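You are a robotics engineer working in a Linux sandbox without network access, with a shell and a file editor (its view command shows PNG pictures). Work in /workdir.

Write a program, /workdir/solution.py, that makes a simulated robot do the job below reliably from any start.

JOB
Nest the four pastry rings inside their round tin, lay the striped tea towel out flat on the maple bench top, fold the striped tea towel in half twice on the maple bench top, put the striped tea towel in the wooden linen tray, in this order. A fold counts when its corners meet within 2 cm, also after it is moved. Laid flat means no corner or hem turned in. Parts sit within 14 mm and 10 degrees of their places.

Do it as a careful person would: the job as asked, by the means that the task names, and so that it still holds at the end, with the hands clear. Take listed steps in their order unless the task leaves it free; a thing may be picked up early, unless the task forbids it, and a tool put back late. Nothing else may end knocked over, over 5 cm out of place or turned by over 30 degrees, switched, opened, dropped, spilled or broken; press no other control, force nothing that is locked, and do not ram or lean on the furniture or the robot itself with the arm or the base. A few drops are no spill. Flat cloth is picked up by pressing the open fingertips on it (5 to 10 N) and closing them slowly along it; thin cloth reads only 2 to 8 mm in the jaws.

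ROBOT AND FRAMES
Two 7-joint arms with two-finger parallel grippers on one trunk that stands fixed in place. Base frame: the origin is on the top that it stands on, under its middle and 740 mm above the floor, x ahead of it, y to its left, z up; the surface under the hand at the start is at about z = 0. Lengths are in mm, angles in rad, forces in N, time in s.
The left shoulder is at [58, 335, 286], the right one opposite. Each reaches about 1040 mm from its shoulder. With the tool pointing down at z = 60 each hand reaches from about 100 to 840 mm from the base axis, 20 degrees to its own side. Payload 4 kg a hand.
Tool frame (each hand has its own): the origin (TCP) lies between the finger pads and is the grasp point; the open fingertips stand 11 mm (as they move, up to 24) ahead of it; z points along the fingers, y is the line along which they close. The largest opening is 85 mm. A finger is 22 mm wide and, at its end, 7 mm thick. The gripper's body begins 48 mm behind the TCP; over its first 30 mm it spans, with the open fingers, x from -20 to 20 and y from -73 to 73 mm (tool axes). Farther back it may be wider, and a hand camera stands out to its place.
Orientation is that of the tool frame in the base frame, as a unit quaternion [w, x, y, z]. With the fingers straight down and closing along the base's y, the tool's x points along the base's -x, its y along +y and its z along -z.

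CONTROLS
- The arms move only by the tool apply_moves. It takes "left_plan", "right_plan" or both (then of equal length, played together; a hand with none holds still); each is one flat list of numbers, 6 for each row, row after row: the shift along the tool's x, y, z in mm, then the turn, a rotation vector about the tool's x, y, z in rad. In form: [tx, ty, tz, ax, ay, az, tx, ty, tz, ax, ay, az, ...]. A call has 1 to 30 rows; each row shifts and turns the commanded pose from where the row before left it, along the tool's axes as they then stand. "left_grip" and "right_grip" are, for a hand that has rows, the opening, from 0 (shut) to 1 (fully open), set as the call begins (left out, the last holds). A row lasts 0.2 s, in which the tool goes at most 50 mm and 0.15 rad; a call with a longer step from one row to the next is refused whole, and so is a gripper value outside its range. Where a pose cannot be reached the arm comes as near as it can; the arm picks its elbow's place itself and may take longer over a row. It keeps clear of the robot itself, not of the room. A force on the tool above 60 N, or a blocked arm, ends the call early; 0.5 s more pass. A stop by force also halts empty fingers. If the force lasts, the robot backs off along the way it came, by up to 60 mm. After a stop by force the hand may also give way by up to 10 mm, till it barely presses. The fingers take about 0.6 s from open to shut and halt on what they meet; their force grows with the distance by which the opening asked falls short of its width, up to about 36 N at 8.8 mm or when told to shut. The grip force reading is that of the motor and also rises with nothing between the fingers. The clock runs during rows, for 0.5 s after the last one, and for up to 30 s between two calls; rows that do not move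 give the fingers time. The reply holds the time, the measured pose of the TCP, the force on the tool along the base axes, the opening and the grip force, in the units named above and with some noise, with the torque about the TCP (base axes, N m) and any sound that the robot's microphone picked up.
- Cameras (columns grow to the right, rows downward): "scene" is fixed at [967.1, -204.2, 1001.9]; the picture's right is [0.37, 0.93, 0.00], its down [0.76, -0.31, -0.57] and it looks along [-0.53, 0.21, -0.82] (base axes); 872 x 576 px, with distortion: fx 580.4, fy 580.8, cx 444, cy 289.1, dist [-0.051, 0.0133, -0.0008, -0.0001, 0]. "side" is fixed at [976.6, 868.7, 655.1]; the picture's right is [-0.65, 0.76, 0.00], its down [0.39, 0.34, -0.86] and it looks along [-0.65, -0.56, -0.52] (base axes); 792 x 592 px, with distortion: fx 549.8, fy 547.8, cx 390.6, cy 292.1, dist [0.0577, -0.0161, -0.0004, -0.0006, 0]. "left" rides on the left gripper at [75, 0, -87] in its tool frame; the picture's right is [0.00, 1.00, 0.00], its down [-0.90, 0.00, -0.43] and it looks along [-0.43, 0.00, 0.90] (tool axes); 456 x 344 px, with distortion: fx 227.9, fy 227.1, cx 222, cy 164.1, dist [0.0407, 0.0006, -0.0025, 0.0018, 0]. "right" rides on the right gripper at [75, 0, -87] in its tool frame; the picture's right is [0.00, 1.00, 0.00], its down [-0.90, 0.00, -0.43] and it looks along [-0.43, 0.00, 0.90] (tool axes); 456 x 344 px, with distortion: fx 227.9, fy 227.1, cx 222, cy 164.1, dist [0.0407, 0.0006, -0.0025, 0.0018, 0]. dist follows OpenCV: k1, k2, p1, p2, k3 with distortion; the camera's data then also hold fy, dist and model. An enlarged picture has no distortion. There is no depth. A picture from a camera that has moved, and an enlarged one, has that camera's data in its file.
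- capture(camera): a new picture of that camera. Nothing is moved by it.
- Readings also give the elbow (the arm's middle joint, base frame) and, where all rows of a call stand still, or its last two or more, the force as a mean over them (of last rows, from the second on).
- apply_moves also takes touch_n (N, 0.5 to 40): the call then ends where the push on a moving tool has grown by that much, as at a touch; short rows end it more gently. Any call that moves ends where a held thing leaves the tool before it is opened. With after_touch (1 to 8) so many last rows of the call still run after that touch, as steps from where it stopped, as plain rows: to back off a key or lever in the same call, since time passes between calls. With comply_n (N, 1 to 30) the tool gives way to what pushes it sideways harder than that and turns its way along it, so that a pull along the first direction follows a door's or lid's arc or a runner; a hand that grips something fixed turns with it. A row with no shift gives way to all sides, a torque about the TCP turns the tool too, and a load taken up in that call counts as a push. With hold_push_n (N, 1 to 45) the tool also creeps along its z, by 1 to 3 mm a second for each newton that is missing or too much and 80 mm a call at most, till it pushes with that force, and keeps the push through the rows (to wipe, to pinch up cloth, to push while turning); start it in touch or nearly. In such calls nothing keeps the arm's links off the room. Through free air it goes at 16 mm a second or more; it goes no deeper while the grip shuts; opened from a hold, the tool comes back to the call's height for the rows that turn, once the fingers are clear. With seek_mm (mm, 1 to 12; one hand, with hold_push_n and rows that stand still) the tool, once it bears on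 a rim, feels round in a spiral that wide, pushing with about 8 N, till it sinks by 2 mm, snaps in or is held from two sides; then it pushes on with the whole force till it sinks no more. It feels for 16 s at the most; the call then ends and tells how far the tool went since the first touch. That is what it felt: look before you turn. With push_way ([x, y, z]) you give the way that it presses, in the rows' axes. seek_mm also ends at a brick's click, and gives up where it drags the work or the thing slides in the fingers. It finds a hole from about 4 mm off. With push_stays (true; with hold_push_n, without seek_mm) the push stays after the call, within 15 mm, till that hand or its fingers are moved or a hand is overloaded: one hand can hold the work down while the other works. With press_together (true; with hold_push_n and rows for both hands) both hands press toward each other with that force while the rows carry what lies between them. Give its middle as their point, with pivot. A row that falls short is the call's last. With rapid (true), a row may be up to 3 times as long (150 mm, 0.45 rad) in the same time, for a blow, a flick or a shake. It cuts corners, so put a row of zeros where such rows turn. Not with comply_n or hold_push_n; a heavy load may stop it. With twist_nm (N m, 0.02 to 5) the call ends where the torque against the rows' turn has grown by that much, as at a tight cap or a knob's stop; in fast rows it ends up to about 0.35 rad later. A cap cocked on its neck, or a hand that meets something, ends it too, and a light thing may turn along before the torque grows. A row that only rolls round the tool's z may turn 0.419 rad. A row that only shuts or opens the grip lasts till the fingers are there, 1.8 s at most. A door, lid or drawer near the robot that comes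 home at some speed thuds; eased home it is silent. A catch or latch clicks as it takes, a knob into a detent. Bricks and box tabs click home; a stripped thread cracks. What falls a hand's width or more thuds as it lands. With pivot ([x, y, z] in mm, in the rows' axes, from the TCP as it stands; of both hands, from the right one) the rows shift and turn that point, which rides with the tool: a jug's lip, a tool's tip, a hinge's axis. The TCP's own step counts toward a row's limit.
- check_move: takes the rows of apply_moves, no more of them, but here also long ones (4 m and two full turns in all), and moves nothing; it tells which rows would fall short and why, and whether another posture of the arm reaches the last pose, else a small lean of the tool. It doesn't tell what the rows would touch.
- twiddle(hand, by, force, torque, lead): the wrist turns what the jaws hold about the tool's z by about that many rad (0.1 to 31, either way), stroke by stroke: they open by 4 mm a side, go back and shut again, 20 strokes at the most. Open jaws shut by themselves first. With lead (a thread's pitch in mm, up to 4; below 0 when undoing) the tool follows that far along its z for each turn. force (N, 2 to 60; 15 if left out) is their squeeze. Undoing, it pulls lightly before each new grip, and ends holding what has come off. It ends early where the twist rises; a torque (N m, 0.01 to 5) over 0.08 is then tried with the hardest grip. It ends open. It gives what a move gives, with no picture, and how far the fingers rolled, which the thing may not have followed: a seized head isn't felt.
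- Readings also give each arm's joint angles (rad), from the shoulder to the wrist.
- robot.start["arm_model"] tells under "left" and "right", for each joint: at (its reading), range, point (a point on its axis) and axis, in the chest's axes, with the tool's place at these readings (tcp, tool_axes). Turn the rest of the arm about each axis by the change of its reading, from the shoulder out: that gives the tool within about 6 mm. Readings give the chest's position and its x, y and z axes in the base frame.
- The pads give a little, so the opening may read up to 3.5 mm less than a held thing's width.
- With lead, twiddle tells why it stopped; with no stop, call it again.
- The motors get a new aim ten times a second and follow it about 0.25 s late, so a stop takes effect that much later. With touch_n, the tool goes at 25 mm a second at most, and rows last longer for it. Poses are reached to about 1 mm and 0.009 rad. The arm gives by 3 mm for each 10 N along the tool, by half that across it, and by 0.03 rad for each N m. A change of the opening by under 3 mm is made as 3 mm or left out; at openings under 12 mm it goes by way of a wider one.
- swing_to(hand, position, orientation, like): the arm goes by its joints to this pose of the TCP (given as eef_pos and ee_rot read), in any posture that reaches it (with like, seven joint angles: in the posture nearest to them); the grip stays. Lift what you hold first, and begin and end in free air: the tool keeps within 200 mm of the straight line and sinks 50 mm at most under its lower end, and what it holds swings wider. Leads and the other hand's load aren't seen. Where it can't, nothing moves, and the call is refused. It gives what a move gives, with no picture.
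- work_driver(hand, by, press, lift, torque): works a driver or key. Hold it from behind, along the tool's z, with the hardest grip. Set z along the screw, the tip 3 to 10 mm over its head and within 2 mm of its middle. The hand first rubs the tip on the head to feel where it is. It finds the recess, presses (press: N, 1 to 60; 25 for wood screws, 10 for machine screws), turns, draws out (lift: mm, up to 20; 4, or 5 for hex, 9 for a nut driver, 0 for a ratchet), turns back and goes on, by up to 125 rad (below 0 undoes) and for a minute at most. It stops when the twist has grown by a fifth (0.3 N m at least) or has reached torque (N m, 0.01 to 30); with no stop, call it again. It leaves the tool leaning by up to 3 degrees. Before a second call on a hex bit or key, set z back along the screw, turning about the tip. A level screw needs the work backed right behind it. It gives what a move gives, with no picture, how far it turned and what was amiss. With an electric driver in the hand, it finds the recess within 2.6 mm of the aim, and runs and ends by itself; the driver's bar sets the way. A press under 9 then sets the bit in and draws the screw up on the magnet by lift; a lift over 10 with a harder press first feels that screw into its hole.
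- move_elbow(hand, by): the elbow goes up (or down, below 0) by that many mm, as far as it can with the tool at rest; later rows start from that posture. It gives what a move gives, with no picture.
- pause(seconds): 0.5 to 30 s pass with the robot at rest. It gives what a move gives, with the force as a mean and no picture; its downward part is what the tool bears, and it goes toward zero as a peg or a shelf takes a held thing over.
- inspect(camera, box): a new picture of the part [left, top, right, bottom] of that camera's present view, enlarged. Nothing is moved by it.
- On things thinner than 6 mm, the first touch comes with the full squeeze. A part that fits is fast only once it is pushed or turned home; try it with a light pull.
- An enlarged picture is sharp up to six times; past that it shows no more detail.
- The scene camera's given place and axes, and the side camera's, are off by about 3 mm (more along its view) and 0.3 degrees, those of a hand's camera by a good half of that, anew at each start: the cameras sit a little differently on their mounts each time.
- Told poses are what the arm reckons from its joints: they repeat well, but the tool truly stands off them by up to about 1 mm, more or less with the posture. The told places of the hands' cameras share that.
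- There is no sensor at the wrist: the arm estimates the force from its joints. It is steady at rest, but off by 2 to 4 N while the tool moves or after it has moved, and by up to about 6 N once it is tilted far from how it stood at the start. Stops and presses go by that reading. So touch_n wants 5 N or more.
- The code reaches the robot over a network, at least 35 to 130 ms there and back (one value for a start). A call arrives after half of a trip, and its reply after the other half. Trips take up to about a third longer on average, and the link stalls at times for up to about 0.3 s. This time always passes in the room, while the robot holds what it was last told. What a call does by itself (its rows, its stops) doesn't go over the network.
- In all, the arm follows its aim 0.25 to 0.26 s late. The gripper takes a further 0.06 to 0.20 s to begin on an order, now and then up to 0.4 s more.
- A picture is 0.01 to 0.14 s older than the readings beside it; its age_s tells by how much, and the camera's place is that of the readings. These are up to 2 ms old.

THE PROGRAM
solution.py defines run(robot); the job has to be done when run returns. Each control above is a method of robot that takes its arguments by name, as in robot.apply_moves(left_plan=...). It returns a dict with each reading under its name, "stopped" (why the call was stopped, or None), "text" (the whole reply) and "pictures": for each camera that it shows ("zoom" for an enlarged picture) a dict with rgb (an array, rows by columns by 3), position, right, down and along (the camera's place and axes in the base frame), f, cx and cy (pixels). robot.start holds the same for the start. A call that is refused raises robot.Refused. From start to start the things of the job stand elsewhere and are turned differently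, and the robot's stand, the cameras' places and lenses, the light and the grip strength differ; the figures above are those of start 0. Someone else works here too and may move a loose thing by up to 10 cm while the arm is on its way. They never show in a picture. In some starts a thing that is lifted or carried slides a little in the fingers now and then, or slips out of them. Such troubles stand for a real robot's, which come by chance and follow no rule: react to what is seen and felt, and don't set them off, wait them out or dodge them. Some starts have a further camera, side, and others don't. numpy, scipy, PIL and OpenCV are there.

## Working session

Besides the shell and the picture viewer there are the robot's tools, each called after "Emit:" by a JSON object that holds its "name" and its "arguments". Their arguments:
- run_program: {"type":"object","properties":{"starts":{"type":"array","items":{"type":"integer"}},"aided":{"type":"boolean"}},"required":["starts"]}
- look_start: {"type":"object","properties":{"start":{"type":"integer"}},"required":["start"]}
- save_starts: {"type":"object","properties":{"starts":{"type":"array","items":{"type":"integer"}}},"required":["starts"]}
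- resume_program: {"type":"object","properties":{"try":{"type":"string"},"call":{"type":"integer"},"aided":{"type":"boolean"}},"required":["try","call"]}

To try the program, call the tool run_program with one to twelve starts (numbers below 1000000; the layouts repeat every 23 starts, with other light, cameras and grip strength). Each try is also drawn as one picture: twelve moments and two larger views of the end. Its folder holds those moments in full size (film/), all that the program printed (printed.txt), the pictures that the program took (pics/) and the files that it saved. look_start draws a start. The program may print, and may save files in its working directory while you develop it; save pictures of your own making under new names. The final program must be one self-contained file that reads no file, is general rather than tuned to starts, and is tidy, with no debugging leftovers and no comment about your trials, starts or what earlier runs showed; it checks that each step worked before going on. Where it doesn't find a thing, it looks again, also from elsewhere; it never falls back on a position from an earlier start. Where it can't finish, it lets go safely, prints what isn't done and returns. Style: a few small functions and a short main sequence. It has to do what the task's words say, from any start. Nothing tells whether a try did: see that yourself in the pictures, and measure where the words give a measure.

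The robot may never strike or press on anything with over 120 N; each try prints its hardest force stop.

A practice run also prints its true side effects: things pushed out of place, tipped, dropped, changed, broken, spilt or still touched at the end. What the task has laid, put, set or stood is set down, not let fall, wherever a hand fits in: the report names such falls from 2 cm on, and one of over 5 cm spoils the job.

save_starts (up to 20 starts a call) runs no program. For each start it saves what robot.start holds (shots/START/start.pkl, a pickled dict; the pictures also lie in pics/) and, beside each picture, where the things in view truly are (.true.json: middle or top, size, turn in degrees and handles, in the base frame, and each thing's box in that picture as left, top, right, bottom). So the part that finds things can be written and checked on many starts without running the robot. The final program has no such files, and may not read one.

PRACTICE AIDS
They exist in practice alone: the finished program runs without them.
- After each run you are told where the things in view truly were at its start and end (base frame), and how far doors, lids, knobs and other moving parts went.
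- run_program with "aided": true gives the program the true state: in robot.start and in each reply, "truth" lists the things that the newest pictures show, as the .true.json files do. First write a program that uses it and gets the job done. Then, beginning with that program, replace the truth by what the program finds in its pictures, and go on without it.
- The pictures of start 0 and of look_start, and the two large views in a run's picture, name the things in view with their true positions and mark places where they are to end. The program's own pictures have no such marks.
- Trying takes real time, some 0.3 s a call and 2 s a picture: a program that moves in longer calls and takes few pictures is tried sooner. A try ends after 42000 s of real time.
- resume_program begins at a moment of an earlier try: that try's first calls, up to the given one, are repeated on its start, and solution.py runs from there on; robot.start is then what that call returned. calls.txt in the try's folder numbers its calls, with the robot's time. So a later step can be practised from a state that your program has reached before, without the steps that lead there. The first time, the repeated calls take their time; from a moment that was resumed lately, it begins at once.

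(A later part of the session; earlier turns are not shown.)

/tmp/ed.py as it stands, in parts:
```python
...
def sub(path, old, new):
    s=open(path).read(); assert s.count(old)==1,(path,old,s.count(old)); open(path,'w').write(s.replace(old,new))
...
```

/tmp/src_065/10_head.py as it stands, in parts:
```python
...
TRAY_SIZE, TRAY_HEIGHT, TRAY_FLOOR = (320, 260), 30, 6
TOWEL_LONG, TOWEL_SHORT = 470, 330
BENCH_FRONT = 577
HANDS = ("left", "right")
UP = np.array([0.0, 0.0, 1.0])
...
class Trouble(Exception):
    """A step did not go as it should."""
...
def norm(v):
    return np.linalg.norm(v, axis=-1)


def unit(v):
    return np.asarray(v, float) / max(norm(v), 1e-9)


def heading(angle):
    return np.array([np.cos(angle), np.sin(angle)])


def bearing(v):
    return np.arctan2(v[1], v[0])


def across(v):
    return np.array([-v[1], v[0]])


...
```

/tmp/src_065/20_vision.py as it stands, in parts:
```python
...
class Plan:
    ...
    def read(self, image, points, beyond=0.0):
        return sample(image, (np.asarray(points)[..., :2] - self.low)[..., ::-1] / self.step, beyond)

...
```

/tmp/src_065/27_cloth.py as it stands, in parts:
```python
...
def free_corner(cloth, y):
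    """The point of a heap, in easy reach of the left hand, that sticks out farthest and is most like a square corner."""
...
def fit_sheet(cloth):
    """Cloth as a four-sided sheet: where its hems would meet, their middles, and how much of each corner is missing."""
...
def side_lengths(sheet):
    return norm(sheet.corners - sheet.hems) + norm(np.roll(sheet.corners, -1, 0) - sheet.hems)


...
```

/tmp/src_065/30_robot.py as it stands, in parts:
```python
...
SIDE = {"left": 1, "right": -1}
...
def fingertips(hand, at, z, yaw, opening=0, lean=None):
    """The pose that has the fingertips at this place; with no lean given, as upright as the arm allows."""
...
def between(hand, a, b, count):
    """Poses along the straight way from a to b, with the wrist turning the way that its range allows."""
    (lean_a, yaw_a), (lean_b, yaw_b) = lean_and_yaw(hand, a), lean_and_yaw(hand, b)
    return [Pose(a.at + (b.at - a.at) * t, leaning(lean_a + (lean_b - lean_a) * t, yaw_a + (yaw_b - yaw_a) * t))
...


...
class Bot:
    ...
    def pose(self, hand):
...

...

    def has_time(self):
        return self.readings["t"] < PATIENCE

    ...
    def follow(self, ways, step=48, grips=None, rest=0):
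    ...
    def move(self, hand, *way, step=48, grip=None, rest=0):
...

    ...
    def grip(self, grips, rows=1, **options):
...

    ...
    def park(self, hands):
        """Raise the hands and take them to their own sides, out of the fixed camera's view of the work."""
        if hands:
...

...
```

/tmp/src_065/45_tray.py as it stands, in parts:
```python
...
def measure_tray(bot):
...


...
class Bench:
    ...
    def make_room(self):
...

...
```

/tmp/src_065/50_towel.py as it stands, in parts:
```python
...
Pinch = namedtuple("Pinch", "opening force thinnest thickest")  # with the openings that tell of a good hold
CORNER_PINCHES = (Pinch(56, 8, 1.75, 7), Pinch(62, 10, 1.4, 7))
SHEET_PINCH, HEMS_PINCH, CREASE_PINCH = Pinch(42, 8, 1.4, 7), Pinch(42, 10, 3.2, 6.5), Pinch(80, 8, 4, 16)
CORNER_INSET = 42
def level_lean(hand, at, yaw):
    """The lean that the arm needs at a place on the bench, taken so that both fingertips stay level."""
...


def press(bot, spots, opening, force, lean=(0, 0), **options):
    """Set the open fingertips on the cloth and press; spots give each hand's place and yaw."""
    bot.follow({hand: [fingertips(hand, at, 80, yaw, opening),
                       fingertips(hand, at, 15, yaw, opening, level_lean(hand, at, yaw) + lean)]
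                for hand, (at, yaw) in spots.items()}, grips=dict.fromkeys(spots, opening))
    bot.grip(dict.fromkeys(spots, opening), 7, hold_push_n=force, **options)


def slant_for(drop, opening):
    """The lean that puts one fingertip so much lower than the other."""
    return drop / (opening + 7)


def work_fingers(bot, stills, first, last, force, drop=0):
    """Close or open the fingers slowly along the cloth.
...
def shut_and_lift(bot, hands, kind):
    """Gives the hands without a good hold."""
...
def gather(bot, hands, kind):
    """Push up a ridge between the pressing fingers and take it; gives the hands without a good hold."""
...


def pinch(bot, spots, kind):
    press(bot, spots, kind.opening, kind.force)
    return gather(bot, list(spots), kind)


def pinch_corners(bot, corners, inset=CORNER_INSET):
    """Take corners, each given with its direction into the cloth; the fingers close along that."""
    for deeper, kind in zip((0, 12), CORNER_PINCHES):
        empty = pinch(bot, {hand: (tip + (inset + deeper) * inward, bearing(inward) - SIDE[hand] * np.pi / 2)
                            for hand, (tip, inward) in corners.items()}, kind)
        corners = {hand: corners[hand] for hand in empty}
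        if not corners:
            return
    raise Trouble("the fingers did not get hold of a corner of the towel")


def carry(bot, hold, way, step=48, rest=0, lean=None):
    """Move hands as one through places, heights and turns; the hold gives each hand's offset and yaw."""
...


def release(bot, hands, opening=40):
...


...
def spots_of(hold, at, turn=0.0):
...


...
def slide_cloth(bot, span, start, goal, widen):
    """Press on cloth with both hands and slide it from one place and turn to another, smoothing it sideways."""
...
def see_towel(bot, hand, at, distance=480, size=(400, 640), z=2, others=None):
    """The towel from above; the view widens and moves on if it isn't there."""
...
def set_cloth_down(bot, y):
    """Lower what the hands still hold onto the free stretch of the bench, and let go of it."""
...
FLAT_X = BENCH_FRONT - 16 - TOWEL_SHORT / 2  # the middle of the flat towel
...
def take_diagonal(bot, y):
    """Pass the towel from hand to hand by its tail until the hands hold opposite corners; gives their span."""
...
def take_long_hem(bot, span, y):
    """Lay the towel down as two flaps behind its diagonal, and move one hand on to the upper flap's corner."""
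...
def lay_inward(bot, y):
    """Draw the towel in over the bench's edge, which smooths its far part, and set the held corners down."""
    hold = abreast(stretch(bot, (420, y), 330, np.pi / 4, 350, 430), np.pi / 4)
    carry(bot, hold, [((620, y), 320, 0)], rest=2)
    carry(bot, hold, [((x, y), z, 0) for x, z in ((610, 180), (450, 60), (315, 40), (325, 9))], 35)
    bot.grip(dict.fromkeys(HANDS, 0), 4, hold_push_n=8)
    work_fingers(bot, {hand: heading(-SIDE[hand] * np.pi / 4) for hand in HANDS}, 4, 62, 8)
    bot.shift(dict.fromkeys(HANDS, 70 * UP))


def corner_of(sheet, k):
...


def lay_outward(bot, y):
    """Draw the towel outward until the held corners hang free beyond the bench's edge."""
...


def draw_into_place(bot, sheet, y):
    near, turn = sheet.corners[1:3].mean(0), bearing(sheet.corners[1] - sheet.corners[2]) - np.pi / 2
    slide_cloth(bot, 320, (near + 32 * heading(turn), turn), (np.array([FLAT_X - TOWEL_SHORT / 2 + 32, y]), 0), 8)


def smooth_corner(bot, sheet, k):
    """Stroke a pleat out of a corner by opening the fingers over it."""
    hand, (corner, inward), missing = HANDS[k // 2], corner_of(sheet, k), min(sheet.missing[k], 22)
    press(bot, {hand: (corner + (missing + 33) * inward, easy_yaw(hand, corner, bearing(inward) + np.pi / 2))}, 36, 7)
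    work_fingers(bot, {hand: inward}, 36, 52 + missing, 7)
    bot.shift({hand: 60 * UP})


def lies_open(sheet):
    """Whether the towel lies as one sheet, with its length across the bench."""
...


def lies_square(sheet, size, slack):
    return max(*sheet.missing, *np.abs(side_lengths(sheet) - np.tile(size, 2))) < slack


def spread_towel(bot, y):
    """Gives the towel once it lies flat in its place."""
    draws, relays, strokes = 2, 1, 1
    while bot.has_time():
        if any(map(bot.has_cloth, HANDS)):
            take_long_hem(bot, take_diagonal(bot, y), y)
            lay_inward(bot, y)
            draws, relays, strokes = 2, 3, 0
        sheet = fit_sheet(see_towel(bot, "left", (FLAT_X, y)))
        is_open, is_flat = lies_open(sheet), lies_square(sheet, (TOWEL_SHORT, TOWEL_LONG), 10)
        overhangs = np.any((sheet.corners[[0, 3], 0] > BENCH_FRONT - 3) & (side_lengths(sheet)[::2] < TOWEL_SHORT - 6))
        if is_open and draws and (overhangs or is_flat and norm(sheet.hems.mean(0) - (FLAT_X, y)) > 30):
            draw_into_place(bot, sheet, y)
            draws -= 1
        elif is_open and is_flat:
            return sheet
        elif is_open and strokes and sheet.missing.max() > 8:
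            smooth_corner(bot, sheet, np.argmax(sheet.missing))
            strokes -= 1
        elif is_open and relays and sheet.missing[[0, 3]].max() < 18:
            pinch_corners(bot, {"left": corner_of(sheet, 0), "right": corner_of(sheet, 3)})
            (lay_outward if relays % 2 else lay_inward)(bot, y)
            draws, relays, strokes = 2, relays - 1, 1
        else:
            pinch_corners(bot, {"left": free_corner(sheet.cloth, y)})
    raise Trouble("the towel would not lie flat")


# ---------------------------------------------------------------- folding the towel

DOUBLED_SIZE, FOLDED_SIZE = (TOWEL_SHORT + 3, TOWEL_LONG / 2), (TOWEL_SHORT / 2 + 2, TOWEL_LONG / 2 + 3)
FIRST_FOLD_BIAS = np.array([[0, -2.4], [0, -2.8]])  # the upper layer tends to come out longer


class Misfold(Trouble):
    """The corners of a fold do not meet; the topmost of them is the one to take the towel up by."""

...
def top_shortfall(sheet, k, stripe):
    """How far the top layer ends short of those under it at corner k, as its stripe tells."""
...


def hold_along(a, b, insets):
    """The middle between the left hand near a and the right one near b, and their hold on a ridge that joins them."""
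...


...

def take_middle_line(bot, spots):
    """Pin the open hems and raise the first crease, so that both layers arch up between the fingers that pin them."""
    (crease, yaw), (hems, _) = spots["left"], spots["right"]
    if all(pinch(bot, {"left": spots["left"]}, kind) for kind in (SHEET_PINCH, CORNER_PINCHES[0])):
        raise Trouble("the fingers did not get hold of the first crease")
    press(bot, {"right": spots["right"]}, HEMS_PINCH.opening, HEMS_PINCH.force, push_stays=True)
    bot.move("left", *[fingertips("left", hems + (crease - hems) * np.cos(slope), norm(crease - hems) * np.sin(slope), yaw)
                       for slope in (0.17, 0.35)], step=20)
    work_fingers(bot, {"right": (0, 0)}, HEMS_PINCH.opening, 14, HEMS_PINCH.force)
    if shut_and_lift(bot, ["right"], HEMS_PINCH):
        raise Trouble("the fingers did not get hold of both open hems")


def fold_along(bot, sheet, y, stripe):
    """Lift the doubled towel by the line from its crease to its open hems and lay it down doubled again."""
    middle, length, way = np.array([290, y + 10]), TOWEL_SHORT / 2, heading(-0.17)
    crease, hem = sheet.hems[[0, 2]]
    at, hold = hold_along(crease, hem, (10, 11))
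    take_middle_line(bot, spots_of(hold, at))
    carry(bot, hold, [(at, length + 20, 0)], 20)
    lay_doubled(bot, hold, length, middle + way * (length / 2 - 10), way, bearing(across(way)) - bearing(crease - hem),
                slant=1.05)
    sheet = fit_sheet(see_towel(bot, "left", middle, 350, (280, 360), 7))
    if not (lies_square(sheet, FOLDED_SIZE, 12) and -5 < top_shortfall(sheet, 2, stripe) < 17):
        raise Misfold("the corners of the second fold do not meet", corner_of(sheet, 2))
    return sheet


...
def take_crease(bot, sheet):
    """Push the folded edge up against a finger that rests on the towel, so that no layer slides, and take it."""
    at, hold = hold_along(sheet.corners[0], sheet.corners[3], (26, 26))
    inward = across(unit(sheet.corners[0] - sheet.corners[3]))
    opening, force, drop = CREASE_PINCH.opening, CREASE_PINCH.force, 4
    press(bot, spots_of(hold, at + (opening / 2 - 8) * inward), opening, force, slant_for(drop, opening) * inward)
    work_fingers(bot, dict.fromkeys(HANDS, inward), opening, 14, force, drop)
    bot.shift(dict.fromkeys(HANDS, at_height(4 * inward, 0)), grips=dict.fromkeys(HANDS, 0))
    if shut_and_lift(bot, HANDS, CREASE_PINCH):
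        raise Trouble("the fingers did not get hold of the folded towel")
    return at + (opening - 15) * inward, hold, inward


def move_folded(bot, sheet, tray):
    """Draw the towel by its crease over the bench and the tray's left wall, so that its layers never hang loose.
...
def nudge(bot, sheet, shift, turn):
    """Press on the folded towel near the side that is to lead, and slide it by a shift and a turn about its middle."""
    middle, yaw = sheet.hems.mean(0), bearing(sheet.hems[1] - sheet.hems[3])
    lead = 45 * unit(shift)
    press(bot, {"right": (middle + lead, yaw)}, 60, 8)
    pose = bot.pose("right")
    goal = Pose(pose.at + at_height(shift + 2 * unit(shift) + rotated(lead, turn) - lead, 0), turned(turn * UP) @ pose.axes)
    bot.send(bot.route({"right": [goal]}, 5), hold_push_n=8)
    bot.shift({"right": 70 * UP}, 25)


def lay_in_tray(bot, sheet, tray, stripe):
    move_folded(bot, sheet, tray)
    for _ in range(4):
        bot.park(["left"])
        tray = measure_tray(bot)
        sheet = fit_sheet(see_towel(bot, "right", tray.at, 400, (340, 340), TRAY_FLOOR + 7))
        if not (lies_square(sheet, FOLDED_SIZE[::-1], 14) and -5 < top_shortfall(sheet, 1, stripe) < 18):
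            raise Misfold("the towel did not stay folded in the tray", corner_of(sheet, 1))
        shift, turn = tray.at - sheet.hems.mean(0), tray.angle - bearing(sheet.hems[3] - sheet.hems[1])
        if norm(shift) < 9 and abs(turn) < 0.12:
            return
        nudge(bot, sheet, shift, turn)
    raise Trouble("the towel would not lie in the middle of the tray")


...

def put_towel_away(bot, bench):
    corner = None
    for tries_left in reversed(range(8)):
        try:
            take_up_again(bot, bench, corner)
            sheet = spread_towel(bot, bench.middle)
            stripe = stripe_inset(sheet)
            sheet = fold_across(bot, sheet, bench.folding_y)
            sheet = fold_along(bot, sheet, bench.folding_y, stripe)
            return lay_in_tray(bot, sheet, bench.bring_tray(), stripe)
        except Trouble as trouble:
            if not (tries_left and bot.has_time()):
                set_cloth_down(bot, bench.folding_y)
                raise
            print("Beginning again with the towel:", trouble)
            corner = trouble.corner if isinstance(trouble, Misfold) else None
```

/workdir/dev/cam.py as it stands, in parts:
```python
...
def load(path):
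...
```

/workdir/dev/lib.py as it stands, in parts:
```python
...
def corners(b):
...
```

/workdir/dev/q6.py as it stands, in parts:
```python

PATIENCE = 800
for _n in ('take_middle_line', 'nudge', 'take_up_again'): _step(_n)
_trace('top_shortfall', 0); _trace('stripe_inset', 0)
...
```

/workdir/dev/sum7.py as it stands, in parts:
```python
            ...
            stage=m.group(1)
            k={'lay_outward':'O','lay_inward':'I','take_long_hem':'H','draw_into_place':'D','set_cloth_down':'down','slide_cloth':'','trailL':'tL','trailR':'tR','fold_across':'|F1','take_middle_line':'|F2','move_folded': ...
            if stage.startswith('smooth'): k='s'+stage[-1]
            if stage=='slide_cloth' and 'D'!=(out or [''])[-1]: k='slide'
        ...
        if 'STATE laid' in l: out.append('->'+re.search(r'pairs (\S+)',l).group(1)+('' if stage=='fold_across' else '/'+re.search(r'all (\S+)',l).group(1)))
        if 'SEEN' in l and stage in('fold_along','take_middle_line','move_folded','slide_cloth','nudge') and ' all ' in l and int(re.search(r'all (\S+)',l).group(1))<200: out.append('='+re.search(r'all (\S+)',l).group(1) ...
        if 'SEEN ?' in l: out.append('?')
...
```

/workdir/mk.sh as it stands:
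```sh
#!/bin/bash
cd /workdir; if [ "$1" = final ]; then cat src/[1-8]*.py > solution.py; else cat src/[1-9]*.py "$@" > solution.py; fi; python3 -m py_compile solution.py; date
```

View /workdir/v/t1.png

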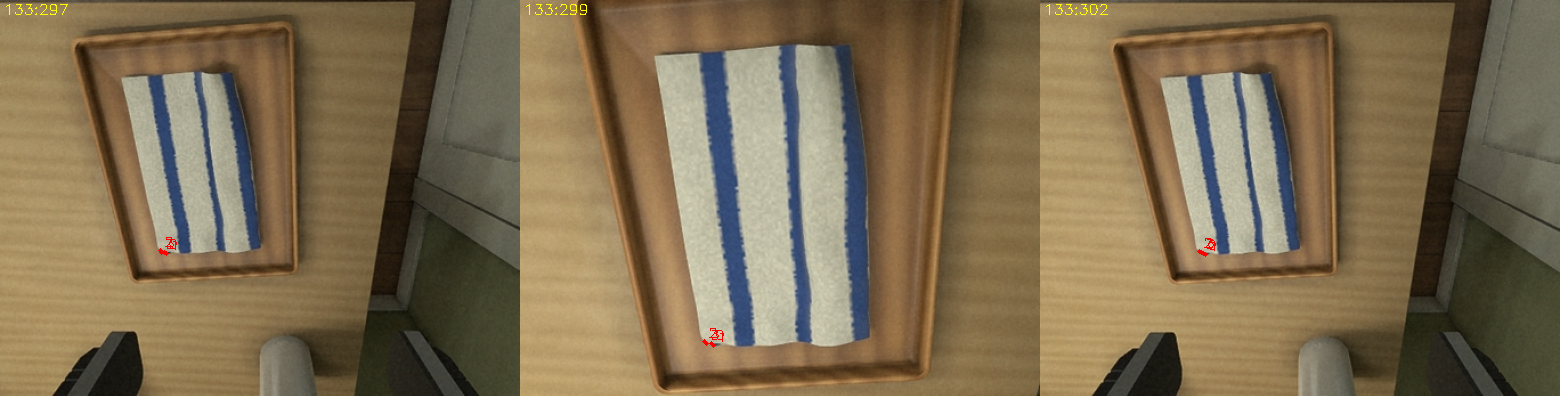

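```bash
cd /workdir && cat > /tmp/e1.py <<'EOF'
exec(open('/tmp/ed.py').read())
T='src/50_towel.py'
between(T,'def press(bot','def slant_for','''def bear_down(bot, hands, opening, force, **options):
    """Push until each hand bears on the cloth with this force, or sinks no more."""
    for _ in range(4):
        before = {hand: bot.pose(hand).at[2] for hand in hands}
        bot.grip(dict.fromkeys(hands, opening), 5, hold_push_n=force, **options)
        if all(bot.load(hand) > force - 2 or bot.pose(hand).at[2] > before[hand] - 0.5 for hand in hands):
            return


def press(bot, spots, opening, force, lean=(0, 0), height=6, **options):
    """Set the open fingertips on cloth that lies so high, and press; spots give each hand's place and yaw."""
    bot.follow({hand: [fingertips(hand, at, 80, yaw, opening)]
                + [fingertips(hand, at, z, yaw, opening, level_lean(hand, at, yaw) + lean) for z in (height + 14, height)]
                for hand, (at, yaw) in spots.items()}, grips=dict.fromkeys(spots, opening))
    bear_down(bot, spots, opening, force, **options)


''')
sub('src/30_robot.py','''    def has_time(self):''','''    def load(self, hand):
        return self.readings[hand + "_ft_force"][2]

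    def has_time(self):''')
sub(T,'''def pinch(bot, spots, kind):
    press(bot, spots, kind.opening, kind.force)
    return gather(bot, list(spots), kind)
''','''def pinch(bot, spots, kind):
    press(bot, spots, kind.opening, kind.force)
    return gather(bot, list(spots), kind)


def unpinch(bot, stills, opening):
    """Stroke the ridges flat that the lowered fingers hold, and let go."""
    bear_down(bot, stills, 0, 8)
    work_fingers(bot, stills, 4, opening, 8)
    bot.shift(dict.fromkeys(stills, 70 * UP))
''')
sub(T,'''(315, 40), (325, 9))], 35)
    bot.grip(dict.fromkeys(HANDS, 0), 4, hold_push_n=8)
    work_fingers(bot, {hand: heading(-SIDE[hand] * np.pi / 4) for hand in HANDS}, 4, 62, 8)
    bot.shift(dict.fromkeys(HANDS, 70 * UP))
''','''(315, 40), (325, 6))], 35)
    unpinch(bot, {hand: heading(-SIDE[hand] * np.pi / 4) for hand in HANDS}, 62)
''')
between(T,'def draw_into_place','def smooth_corner','''def draw_into_place(bot, sheet, y):
    """Slide the towel by its near part, pressing well behind a hem that may be turned in."""
    near, turn = sheet.corners[1:3].mean(0), bearing(sheet.corners[1] - sheet.corners[2]) - np.pi / 2
    inset = 32 if sheet.missing[1:3].max() < 10 else 55
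    slide_cloth(bot, 320, (near + inset * heading(turn), turn), (np.array([FLAT_X - TOWEL_SHORT / 2 + inset, y]), 0), 8)


''')
between(T,'def lies_square','# ---------------------------------------------------------------- folding','''def lies_square(sheet, size, slack):
    return sheet.missing.max() < slack and np.abs(side_lengths(sheet) - np.tile(size, 2)).max() < slack + 3


def lay_anew(bot, sheet, y):
    """Take the open towel by its better long hem and draw it out behind that."""
    if sheet.missing[[0, 3]].max() < max(sheet.missing[1:3].max(), 9):
        pinch_corners(bot, {"left": corner_of(sheet, 0), "right": corner_of(sheet, 3)})
        lay_outward(bot, y)
    else:
        pinch_corners(bot, {"left": corner_of(sheet, 1), "right": corner_of(sheet, 2)})
        lay_inward(bot, y)


def spread_towel(bot, y):
    """Gives the towel once it lies flat in its place."""
    draws, relays, strokes = 2, 1, 1
    while bot.has_time():
        if any(map(bot.has_cloth, HANDS)):
            take_long_hem(bot, take_diagonal(bot, y), y)
            lay_inward(bot, y)
            draws, relays, strokes = 2, 3, 0
        sheet = fit_sheet(see_towel(bot, "left", (FLAT_X, y)))
        is_open, is_flat = lies_open(sheet), lies_square(sheet, (TOWEL_SHORT, TOWEL_LONG), 10)
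        overhangs = np.any((sheet.corners[[0, 3], 0] > BENCH_FRONT - 3) & (side_lengths(sheet)[::2] < TOWEL_SHORT - 6))
        if is_open and draws and (overhangs or is_flat and norm(sheet.hems.mean(0) - (FLAT_X, y)) > 30):
            draw_into_place(bot, sheet, y)
            draws -= 1
        elif is_open and is_flat:
            return sheet
        elif is_open and strokes and 8 < sheet.missing.max() < 25:
            smooth_corner(bot, sheet, np.argmax(sheet.missing))
            strokes -= 1
        elif is_open and relays and min(sheet.missing[[0, 3]].max(), sheet.missing[1:3].max()) < 18:
            lay_anew(bot, sheet, y)
            draws, relays, strokes = 2, relays - 1, 1
        else:
            pinch_corners(bot, {"left": free_corner(sheet.cloth, y)})
    raise Trouble("the towel would not lie flat")


''')
sub(T,'FIRST_FOLD_BIAS = np.array([[0, -2.4], [0, -2.8]])  # the upper layer tends to come out longer',
      'FIRST_FOLD_BIAS, SECOND_FOLD_BIAS = (0, -3.2), (-2.5, 0)  # what ends on top tends to come out longer')
between(T,'def take_middle_line','def fold_along','''def take_middle_line(bot, spots):
    """Pin the open hems and raise the first crease, so that both layers arch up between the fingers that pin them."""
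    (crease, yaw), (hems, _) = spots["left"], spots["right"]

    def swing_crease(*slopes, pull=0):
        reach = crease - hems + pull * unit(crease - hems)
        bot.move("left", *[fingertips("left", hems + reach * np.cos(slope), norm(reach) * np.sin(slope), yaw)
                           for slope in slopes], step=20)

    if all(pinch(bot, {"left": spots["left"]}, kind) for kind in (SHEET_PINCH, CORNER_PINCHES[0])):
        return False
    for slope, pull in ((0.35, 0), (0.45, 3), (0.45, 6)):
        press(bot, {"right": spots["right"]}, HEMS_PINCH.opening, HEMS_PINCH.force, push_stays=True)
        swing_crease(slope / 2, slope, pull=pull)
        work_fingers(bot, {"right": (0, 0)}, HEMS_PINCH.opening, 14, HEMS_PINCH.force)
        if not shut_and_lift(bot, ["right"], HEMS_PINCH):
            return True
        swing_crease(slope / 2, 0.04)
        bot.shift({"right": -14 * UP})
        unpinch(bot, {"right": (0, 0)}, HEMS_PINCH.opening + 4)
    release(bot, ["left"])
    return False


''')
sub(T,'''    crease, hem = sheet.hems[[0, 2]]
    at, hold = hold_along(crease, hem, (10, 11))
    take_middle_line(bot, spots_of(hold, at))
''','''    crease, hem = sheet.hems[[0, 2]] + SECOND_FOLD_BIAS
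    at, hold = hold_along(crease, hem, (10, 11))
    if not take_middle_line(bot, spots_of(hold, at)):
        raise Misfold("the fingers did not get hold of both layers", corner_of(sheet, 2))
''')
sub(T,'Pinch(42, 10, 3.2, 6.5)','Pinch(42, 10, 3.4, 6.5)')
sub(T,'opening, force, slant_for(drop, opening) * inward)','opening, force, slant_for(drop, opening) * inward, 12)')
sub(T,'press(bot, {"right": (middle + lead, yaw)}, 60, 8)','press(bot, {"right": (middle + lead, yaw)}, 60, 8, height=TRAY_FLOOR + 10)')
between(T,'def lay_in_tray','def put_towel_away','''def smooth_crease(bot, sheet):
    """Pin the towel in the tray with one finger of each hand, and stroke its arched crease flat with the other."""
    at, hold = hold_along(sheet.corners[0], sheet.corners[1], (35, 35))
    inward = -across(unit(sheet.corners[0] - sheet.corners[1]))
    press(bot, spots_of(hold, at + 70 * inward), 20, 7, height=TRAY_FLOOR + 10)
    work_fingers(bot, dict.fromkeys(HANDS, -inward), 20, 80, 7)
    bot.shift(dict.fromkeys(HANDS, 70 * UP), 25)


def see_in_tray(bot):
    bot.park(["left"])
    tray = measure_tray(bot)
    return tray, fit_sheet(see_towel(bot, "right", tray.at, 400, (340, 340), TRAY_FLOOR + 7))


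def lay_in_tray(bot, sheet, tray, stripe):
    move_folded(bot, sheet, tray)
    tray, sheet = see_in_tray(bot)
    if side_lengths(sheet)[1::2].min() < FOLDED_SIZE[0] - 10:
        smooth_crease(bot, sheet)
        tray, sheet = see_in_tray(bot)
    for _ in range(4):
        if not (lies_square(sheet, FOLDED_SIZE[::-1], 14) and -5 < top_shortfall(sheet, 1, stripe) < 18):
            raise Misfold("the towel did not stay folded in the tray", corner_of(sheet, 1))
        shift, turn = tray.at - sheet.hems.mean(0), tray.angle - bearing(sheet.hems[3] - sheet.hems[1])
        if norm(shift) < 9 and abs(turn) < 0.12:
            return
        nudge(bot, sheet, shift, turn)
        tray, sheet = see_in_tray(bot)
    raise Trouble("the towel would not lie in the middle of the tray")


def take_up_again(bot, bench, corner):
    """Lift a badly folded towel by its top corner, if that is known, and clear the bench for spreading it."""
    if corner:
        bot.park(["right"])
        pinch_corners(bot, {"left": corner}, height=TRAY_FLOOR + 6)
        carry(bot, {"left": (np.zeros(2), -np.pi)}, [(corner[0], 380, 0), ((420, bench.folding_y + 60), 540, 0)])
    elif not bench.has_room:
        set_cloth_down(bot, bench.folding_y)
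    if not bench.has_room:
        bench.make_room()


''')
sub(T,'''def pinch(bot, spots, kind):
    press(bot, spots, kind.opening, kind.force)''','''def pinch(bot, spots, kind, **options):
    press(bot, spots, kind.opening, kind.force, **options)''')
sub(T,'def pinch_corners(bot, corners, inset=CORNER_INSET):','def pinch_corners(bot, corners, inset=CORNER_INSET, **options):')
sub(T,'for hand, (tip, inward) in corners.items()}, kind)','for hand, (tip, inward) in corners.items()}, kind, **options)')
EOF
python3 /tmp/e1.py && cat dev/mock.py | head -80
```

```text
"""kinematic dry run of solution.py: mock.py layout"""
import sys,os,pickle,json,numpy as np; sys.path.insert(0,'/workdir/dev'); sys.path.insert(0,'/workdir')
os.makedirs('/tmp/mock',exist_ok=True); os.chdir('/tmp/mock')
import solution as S, lay
from scipy.spatial.transform import Rotation as R
lo=int(sys.argv[1]); O=lay.things(lo)
class Refused(Exception): pass
class Mock:
    Refused=Refused
    def __init__(s):
        s.start=pickle.load(open(f'/workdir/shots/{lo}/start.pkl','rb')); s.r={k:v for k,v in s.start.items() if k!='pictures'}; s.t=0; s.worst={}
    def apply_moves(s,**kw):
        P={h:S.Bot.pose(type('B',(),{'readings':s.r}),h) for h in S.HANDS}; n=0; st=None
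        rows={h:np.reshape(kw[h+'_plan'],(-1,6)) for h in S.HANDS if h+'_plan' in kw}
        assert len({len(r) for r in rows.values()})==1
        for i in range(len(next(iter(rows.values())))):
            for h,r in rows.items():
                assert np.linalg.norm(r[i,:3])<=50 and np.linalg.norm(r[i,3:])<=0.15,(h,r[i])
                p=P[h]; P[h]=p=S.Pose(p.at+p.axes@r[i,:3],p.axes@R.from_rotvec(r[i,3:]).as_matrix())
                w=p.at-312*p.axes[:,2]; d=np.linalg.norm(w-S.SHOULDERS[h]); yaw=S.lean_and_yaw(h,p)[1]-S.easy_yaw(h,p.at)
                if not 228<d<722 or abs(yaw)>2.95: S.log('MOCK reach',h,p,d,yaw)
            seg={h:np.linspace(P[h].at-60*P[h].axes[:,2],P[h].at-312*P[h].axes[:,2],8) for h in P}
            d=np.linalg.norm(seg['left'][:,None]-seg['right'],axis=-1).min()
            if d<150: S.log('MOCK close',d,P['left'],P['right'])
            s.t+=0.2
        s.t+=0.6
        for h in rows:
            q=R.from_matrix(P[h].axes).as_quat(); s.r[h+'_eef_pos']=P[h].at; s.r[h+'_ee_rot']=q[[3,0,1,2]]
            if h+'_grip' in kw:
                g=kw[h+'_grip']; assert 0<=g<=1; hold=6.0 if 1 and s.r[h+'_grip_width']==30 and P[h].at[2]>33 and not kw.get('hold_push_n') else 4.5
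                s.r[h+'_grip_width']=round(max(g*85,hold),1); s.r[h+'_grasp_force']=30 if g==0 else 0
        s.r['t']=s.t; return dict(s.r,stopped=st,text='')
    def capture(s,camera): return dict(s.r,pictures={camera:s.start['pictures'][camera]},text='')
    def inspect(s,camera,box): return dict(s.r,pictures={'zoom':s.start['pictures'][camera]},text='')
m=Mock()
def rect_of(k,size):
    c,_,y=O[k]; return S.Rect(np.array(c,float),np.radians(y-90),size)
state={'tray':rect_of('tray',S.TRAY_SIZE)}
S.find_tray=lambda p: state['tray']; S.find_board=lambda p: rect_of('board',S.BOARD_SIZE)
_st=S.slide_tray
def st(bot,tray,shift): _st(bot,tray,shift); state['tray']=tray._replace(at=tray.at+shift)
S.slide_tray=st
def cloth(poly,stripe):
    pl=S.Plan([],(110,-620),(S.BENCH_FRONT,560),2,1.5); mask=np.zeros(pl.seen.shape,np.uint8)
    S.cv2.fillPoly(mask,[np.round((np.array(poly,float)-pl.low)/pl.step)[:,::-1].astype(np.int32)],1); mask=mask>0
    pl.masks['blue']=mask&((pl.points@S.across(S.heading(stripe)))%58<20)
    con=max(S.cv2.findContours(mask.astype(np.uint8),S.cv2.RETR_EXTERNAL,S.cv2.CHAIN_APPROX_NONE)[0],key=len)[:,0]
    return S.Cloth(pl,mask,pl.points[con[:,1],con[:,0]])
def box(x0,x1,y,w): return [(x0,y-w/2),(x1,y-w/2),(x1,y+w/2),(x0,y+w/2)]
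F=int(os.environ.get('F',1))
def script():
    y=state['y']; t=np.array(O['towel']); fy=np.clip(105,y-95,y+95)
    yield cloth(t+np.array([[130,120],[40,110],[-100,0],[-100,-80],[60,-60],[110,40]]),0)
    yield cloth([(410,y-100),(450,y-60),(450,y+150),(340,y+150),(370,y-50)],0)
    for _ in range(2): yield cloth([(282,y-117*F),(540,y-280*F),(540,y+220*F)],0.92*F)
    yield cloth(box(300,630,y,470),1.57)
    b=box(232,564,y,470); yield cloth(b[:3]+[(252,y+235),(232,y+215)],1.57); yield cloth(box(300,630,y,470),1.57)
    yield cloth(b,1.57)
    if S.V.get('iron'): yield cloth(b,1.57)
    yield cloth(box(232,564,fy,232),1.57)
    yield cloth(S.rect_corners(S.Rect(np.array([285.,fy+10]),-0.17,(167,238))),1.57)
    for d in (12,0): yield cloth(S.rect_corners(state["tray"]._replace(size=(236,164)))+(0,d),0)
    while True: yield cloth(b,1.57)
_mr=S.Bench.make_room
def mr(s): _mr(s); state['y']=s.middle
S.Bench.make_room=mr
g=script(); S._find_cloth=lambda p,z: next(g)
S.state=lambda *a: None
S._truth=lambda n: {'own_corners':np.zeros((4,3)),'lies_open':0,'top_z':0}
S.find_tray=lambda p: state['tray']; S.mount_error=lambda *a: np.zeros(3); S.nest_rings=lambda bot: None; S.find_ridge_end=lambda bot,guess: S.tips_of(guess)-22*guess.axes[:,2]; S.survey_rings=lambda *a: S.RingScene(np.array([500.,float(os.environ.get('TIN',450))]),0,0,0)
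S.Bot.look=lambda s,c,a=None: None
S.snap=lambda *a: None; S.top_shortfall=lambda *a: 5
S.run(m)
L=open('log.txt').read().split('\n')
import itertools
out=[l[:150] for l in L if 'MOCK' in l or 'PRINT' in l or 'Error' in l or '  File' in l or 'STAGE tray' in l]
for k,grp in itertools.groupby(out,key=lambda l:l[l.find('MOCK'):][:12] if 'MOCK' in l else l): grp=list(grp); print(grp[len(grp)//2], f'x{len(grp)}' if len(grp)>1 else '')
```

```bash
cd /workdir && sed -i 's/at + 70 \* inward), 20, 7/at + 62 * inward), 20, 7/' src/50_towel.py && sed -i 's/    for d in (12,0): yield cloth(S.rect_corners(state\["tray"\]._replace(size=(236,164)))+(0,d),0)/    for d,w in ((12,145),(12,164),(0,164)): yield cloth(S.rect_corners(state["tray"]._replace(size=(236,w)))+(0,d),0)/' dev/mock.py && sed -i "s/^for _n in ('take_middle_line', 'nudge', 'take_up_again')/for _n in ('take_middle_line', 'nudge', 'take_up_again', 'smooth_crease', 'lay_anew')/; s/^PATIENCE = 800/PATIENCE = 640/" dev/q6.py && sed -i "s/'slide_cloth','nudge')/'slide_cloth','nudge','smooth_crease')/" dev/sum7.py dev/sum8.py && sed -i "s/'move_folded':'|T'}/'move_folded':'|T','smooth_crease':'sc','nudge':'n','take_up_again':''}/; s/if stage.startswith('smooth'): k/if stage.startswith('smooth_corner'): k/" dev/sum7.py && ./mk.sh dev/xlib.py dev/hooks.py dev/q6.py && for l in 17 3 9; do TIN=450 python3 dev/mock.py $l; done; grep -n "STEP\|PRINT" /tmp/mock/log.txt | cut -c1-80 | tr '\n' ' '
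```

```text
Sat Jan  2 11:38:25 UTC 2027
[193|298] STAGE tray [] 
[177|273] MOCK close 149.51 P([470.0, -158.0, 116.0]) P([321.0, -167.0, 115.0]) x2
[200|308] STAGE tray [] 
[177|272] MOCK close 148.59 P([469.0, -158.0, 116.0]) P([320.0, -164.0, 115.0]) x2
[200|307] STAGE tray [] 
3:[2|8] STEP take_up_again 4:[2|8] STEP set_cloth_down 10:[5|12] STEP slide_tray 19:[12|22] STEP spread_towel 34:[24|36] STEP trailL 50:[37|55] STEP stretch 54:[39|61] STEP take_long_hem 75:[56|84] STEP lay_inward 76:[56|84] STEP stretch 94:[71|106] STEP draw_into_place 95:[71|106] STEP slide_cloth 105:[79|119] STEP lay_anew 117:[89|130] STEP lay_outward 118:[89|130] STEP stretch 129:[97|146] STEP draw_into_place 130:[97|146] STEP slide_cloth 142:[105|159] STEP fold_across 161:[121|185] STEP fold_along 162:[121|185] STEP take_middle_line 194:[148|225] STEP slide_tray 203:[155|238] STEP lay_in_tray 204:[155|238] STEP move_folded 230:[177|272] STEP smooth_crease 251:[192|296] STEP nudge 265:[201|309] STEP slide_tray 
```

```bash
cd /workdir && ./mk.sh dev/xlib.py dev/hooks.py dev/q6.py && grep -n "PATIENCE =" solution.py && ls runs | tail -3
```

```text
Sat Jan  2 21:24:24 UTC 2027
518:PATIENCE = 1800  # seconds after which a step that went wrong is not begun again
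1877:PATIENCE = 640
065_start137
065_start138
065_start139
```

Emit:
{"name": "save_starts", "arguments": {"starts": [140]}}

```text
shots/140: start.pkl, pics/000_scene.true.json, pics/000_right.true.json, pics/000_left.true.json, pics/000_side.true.json
```

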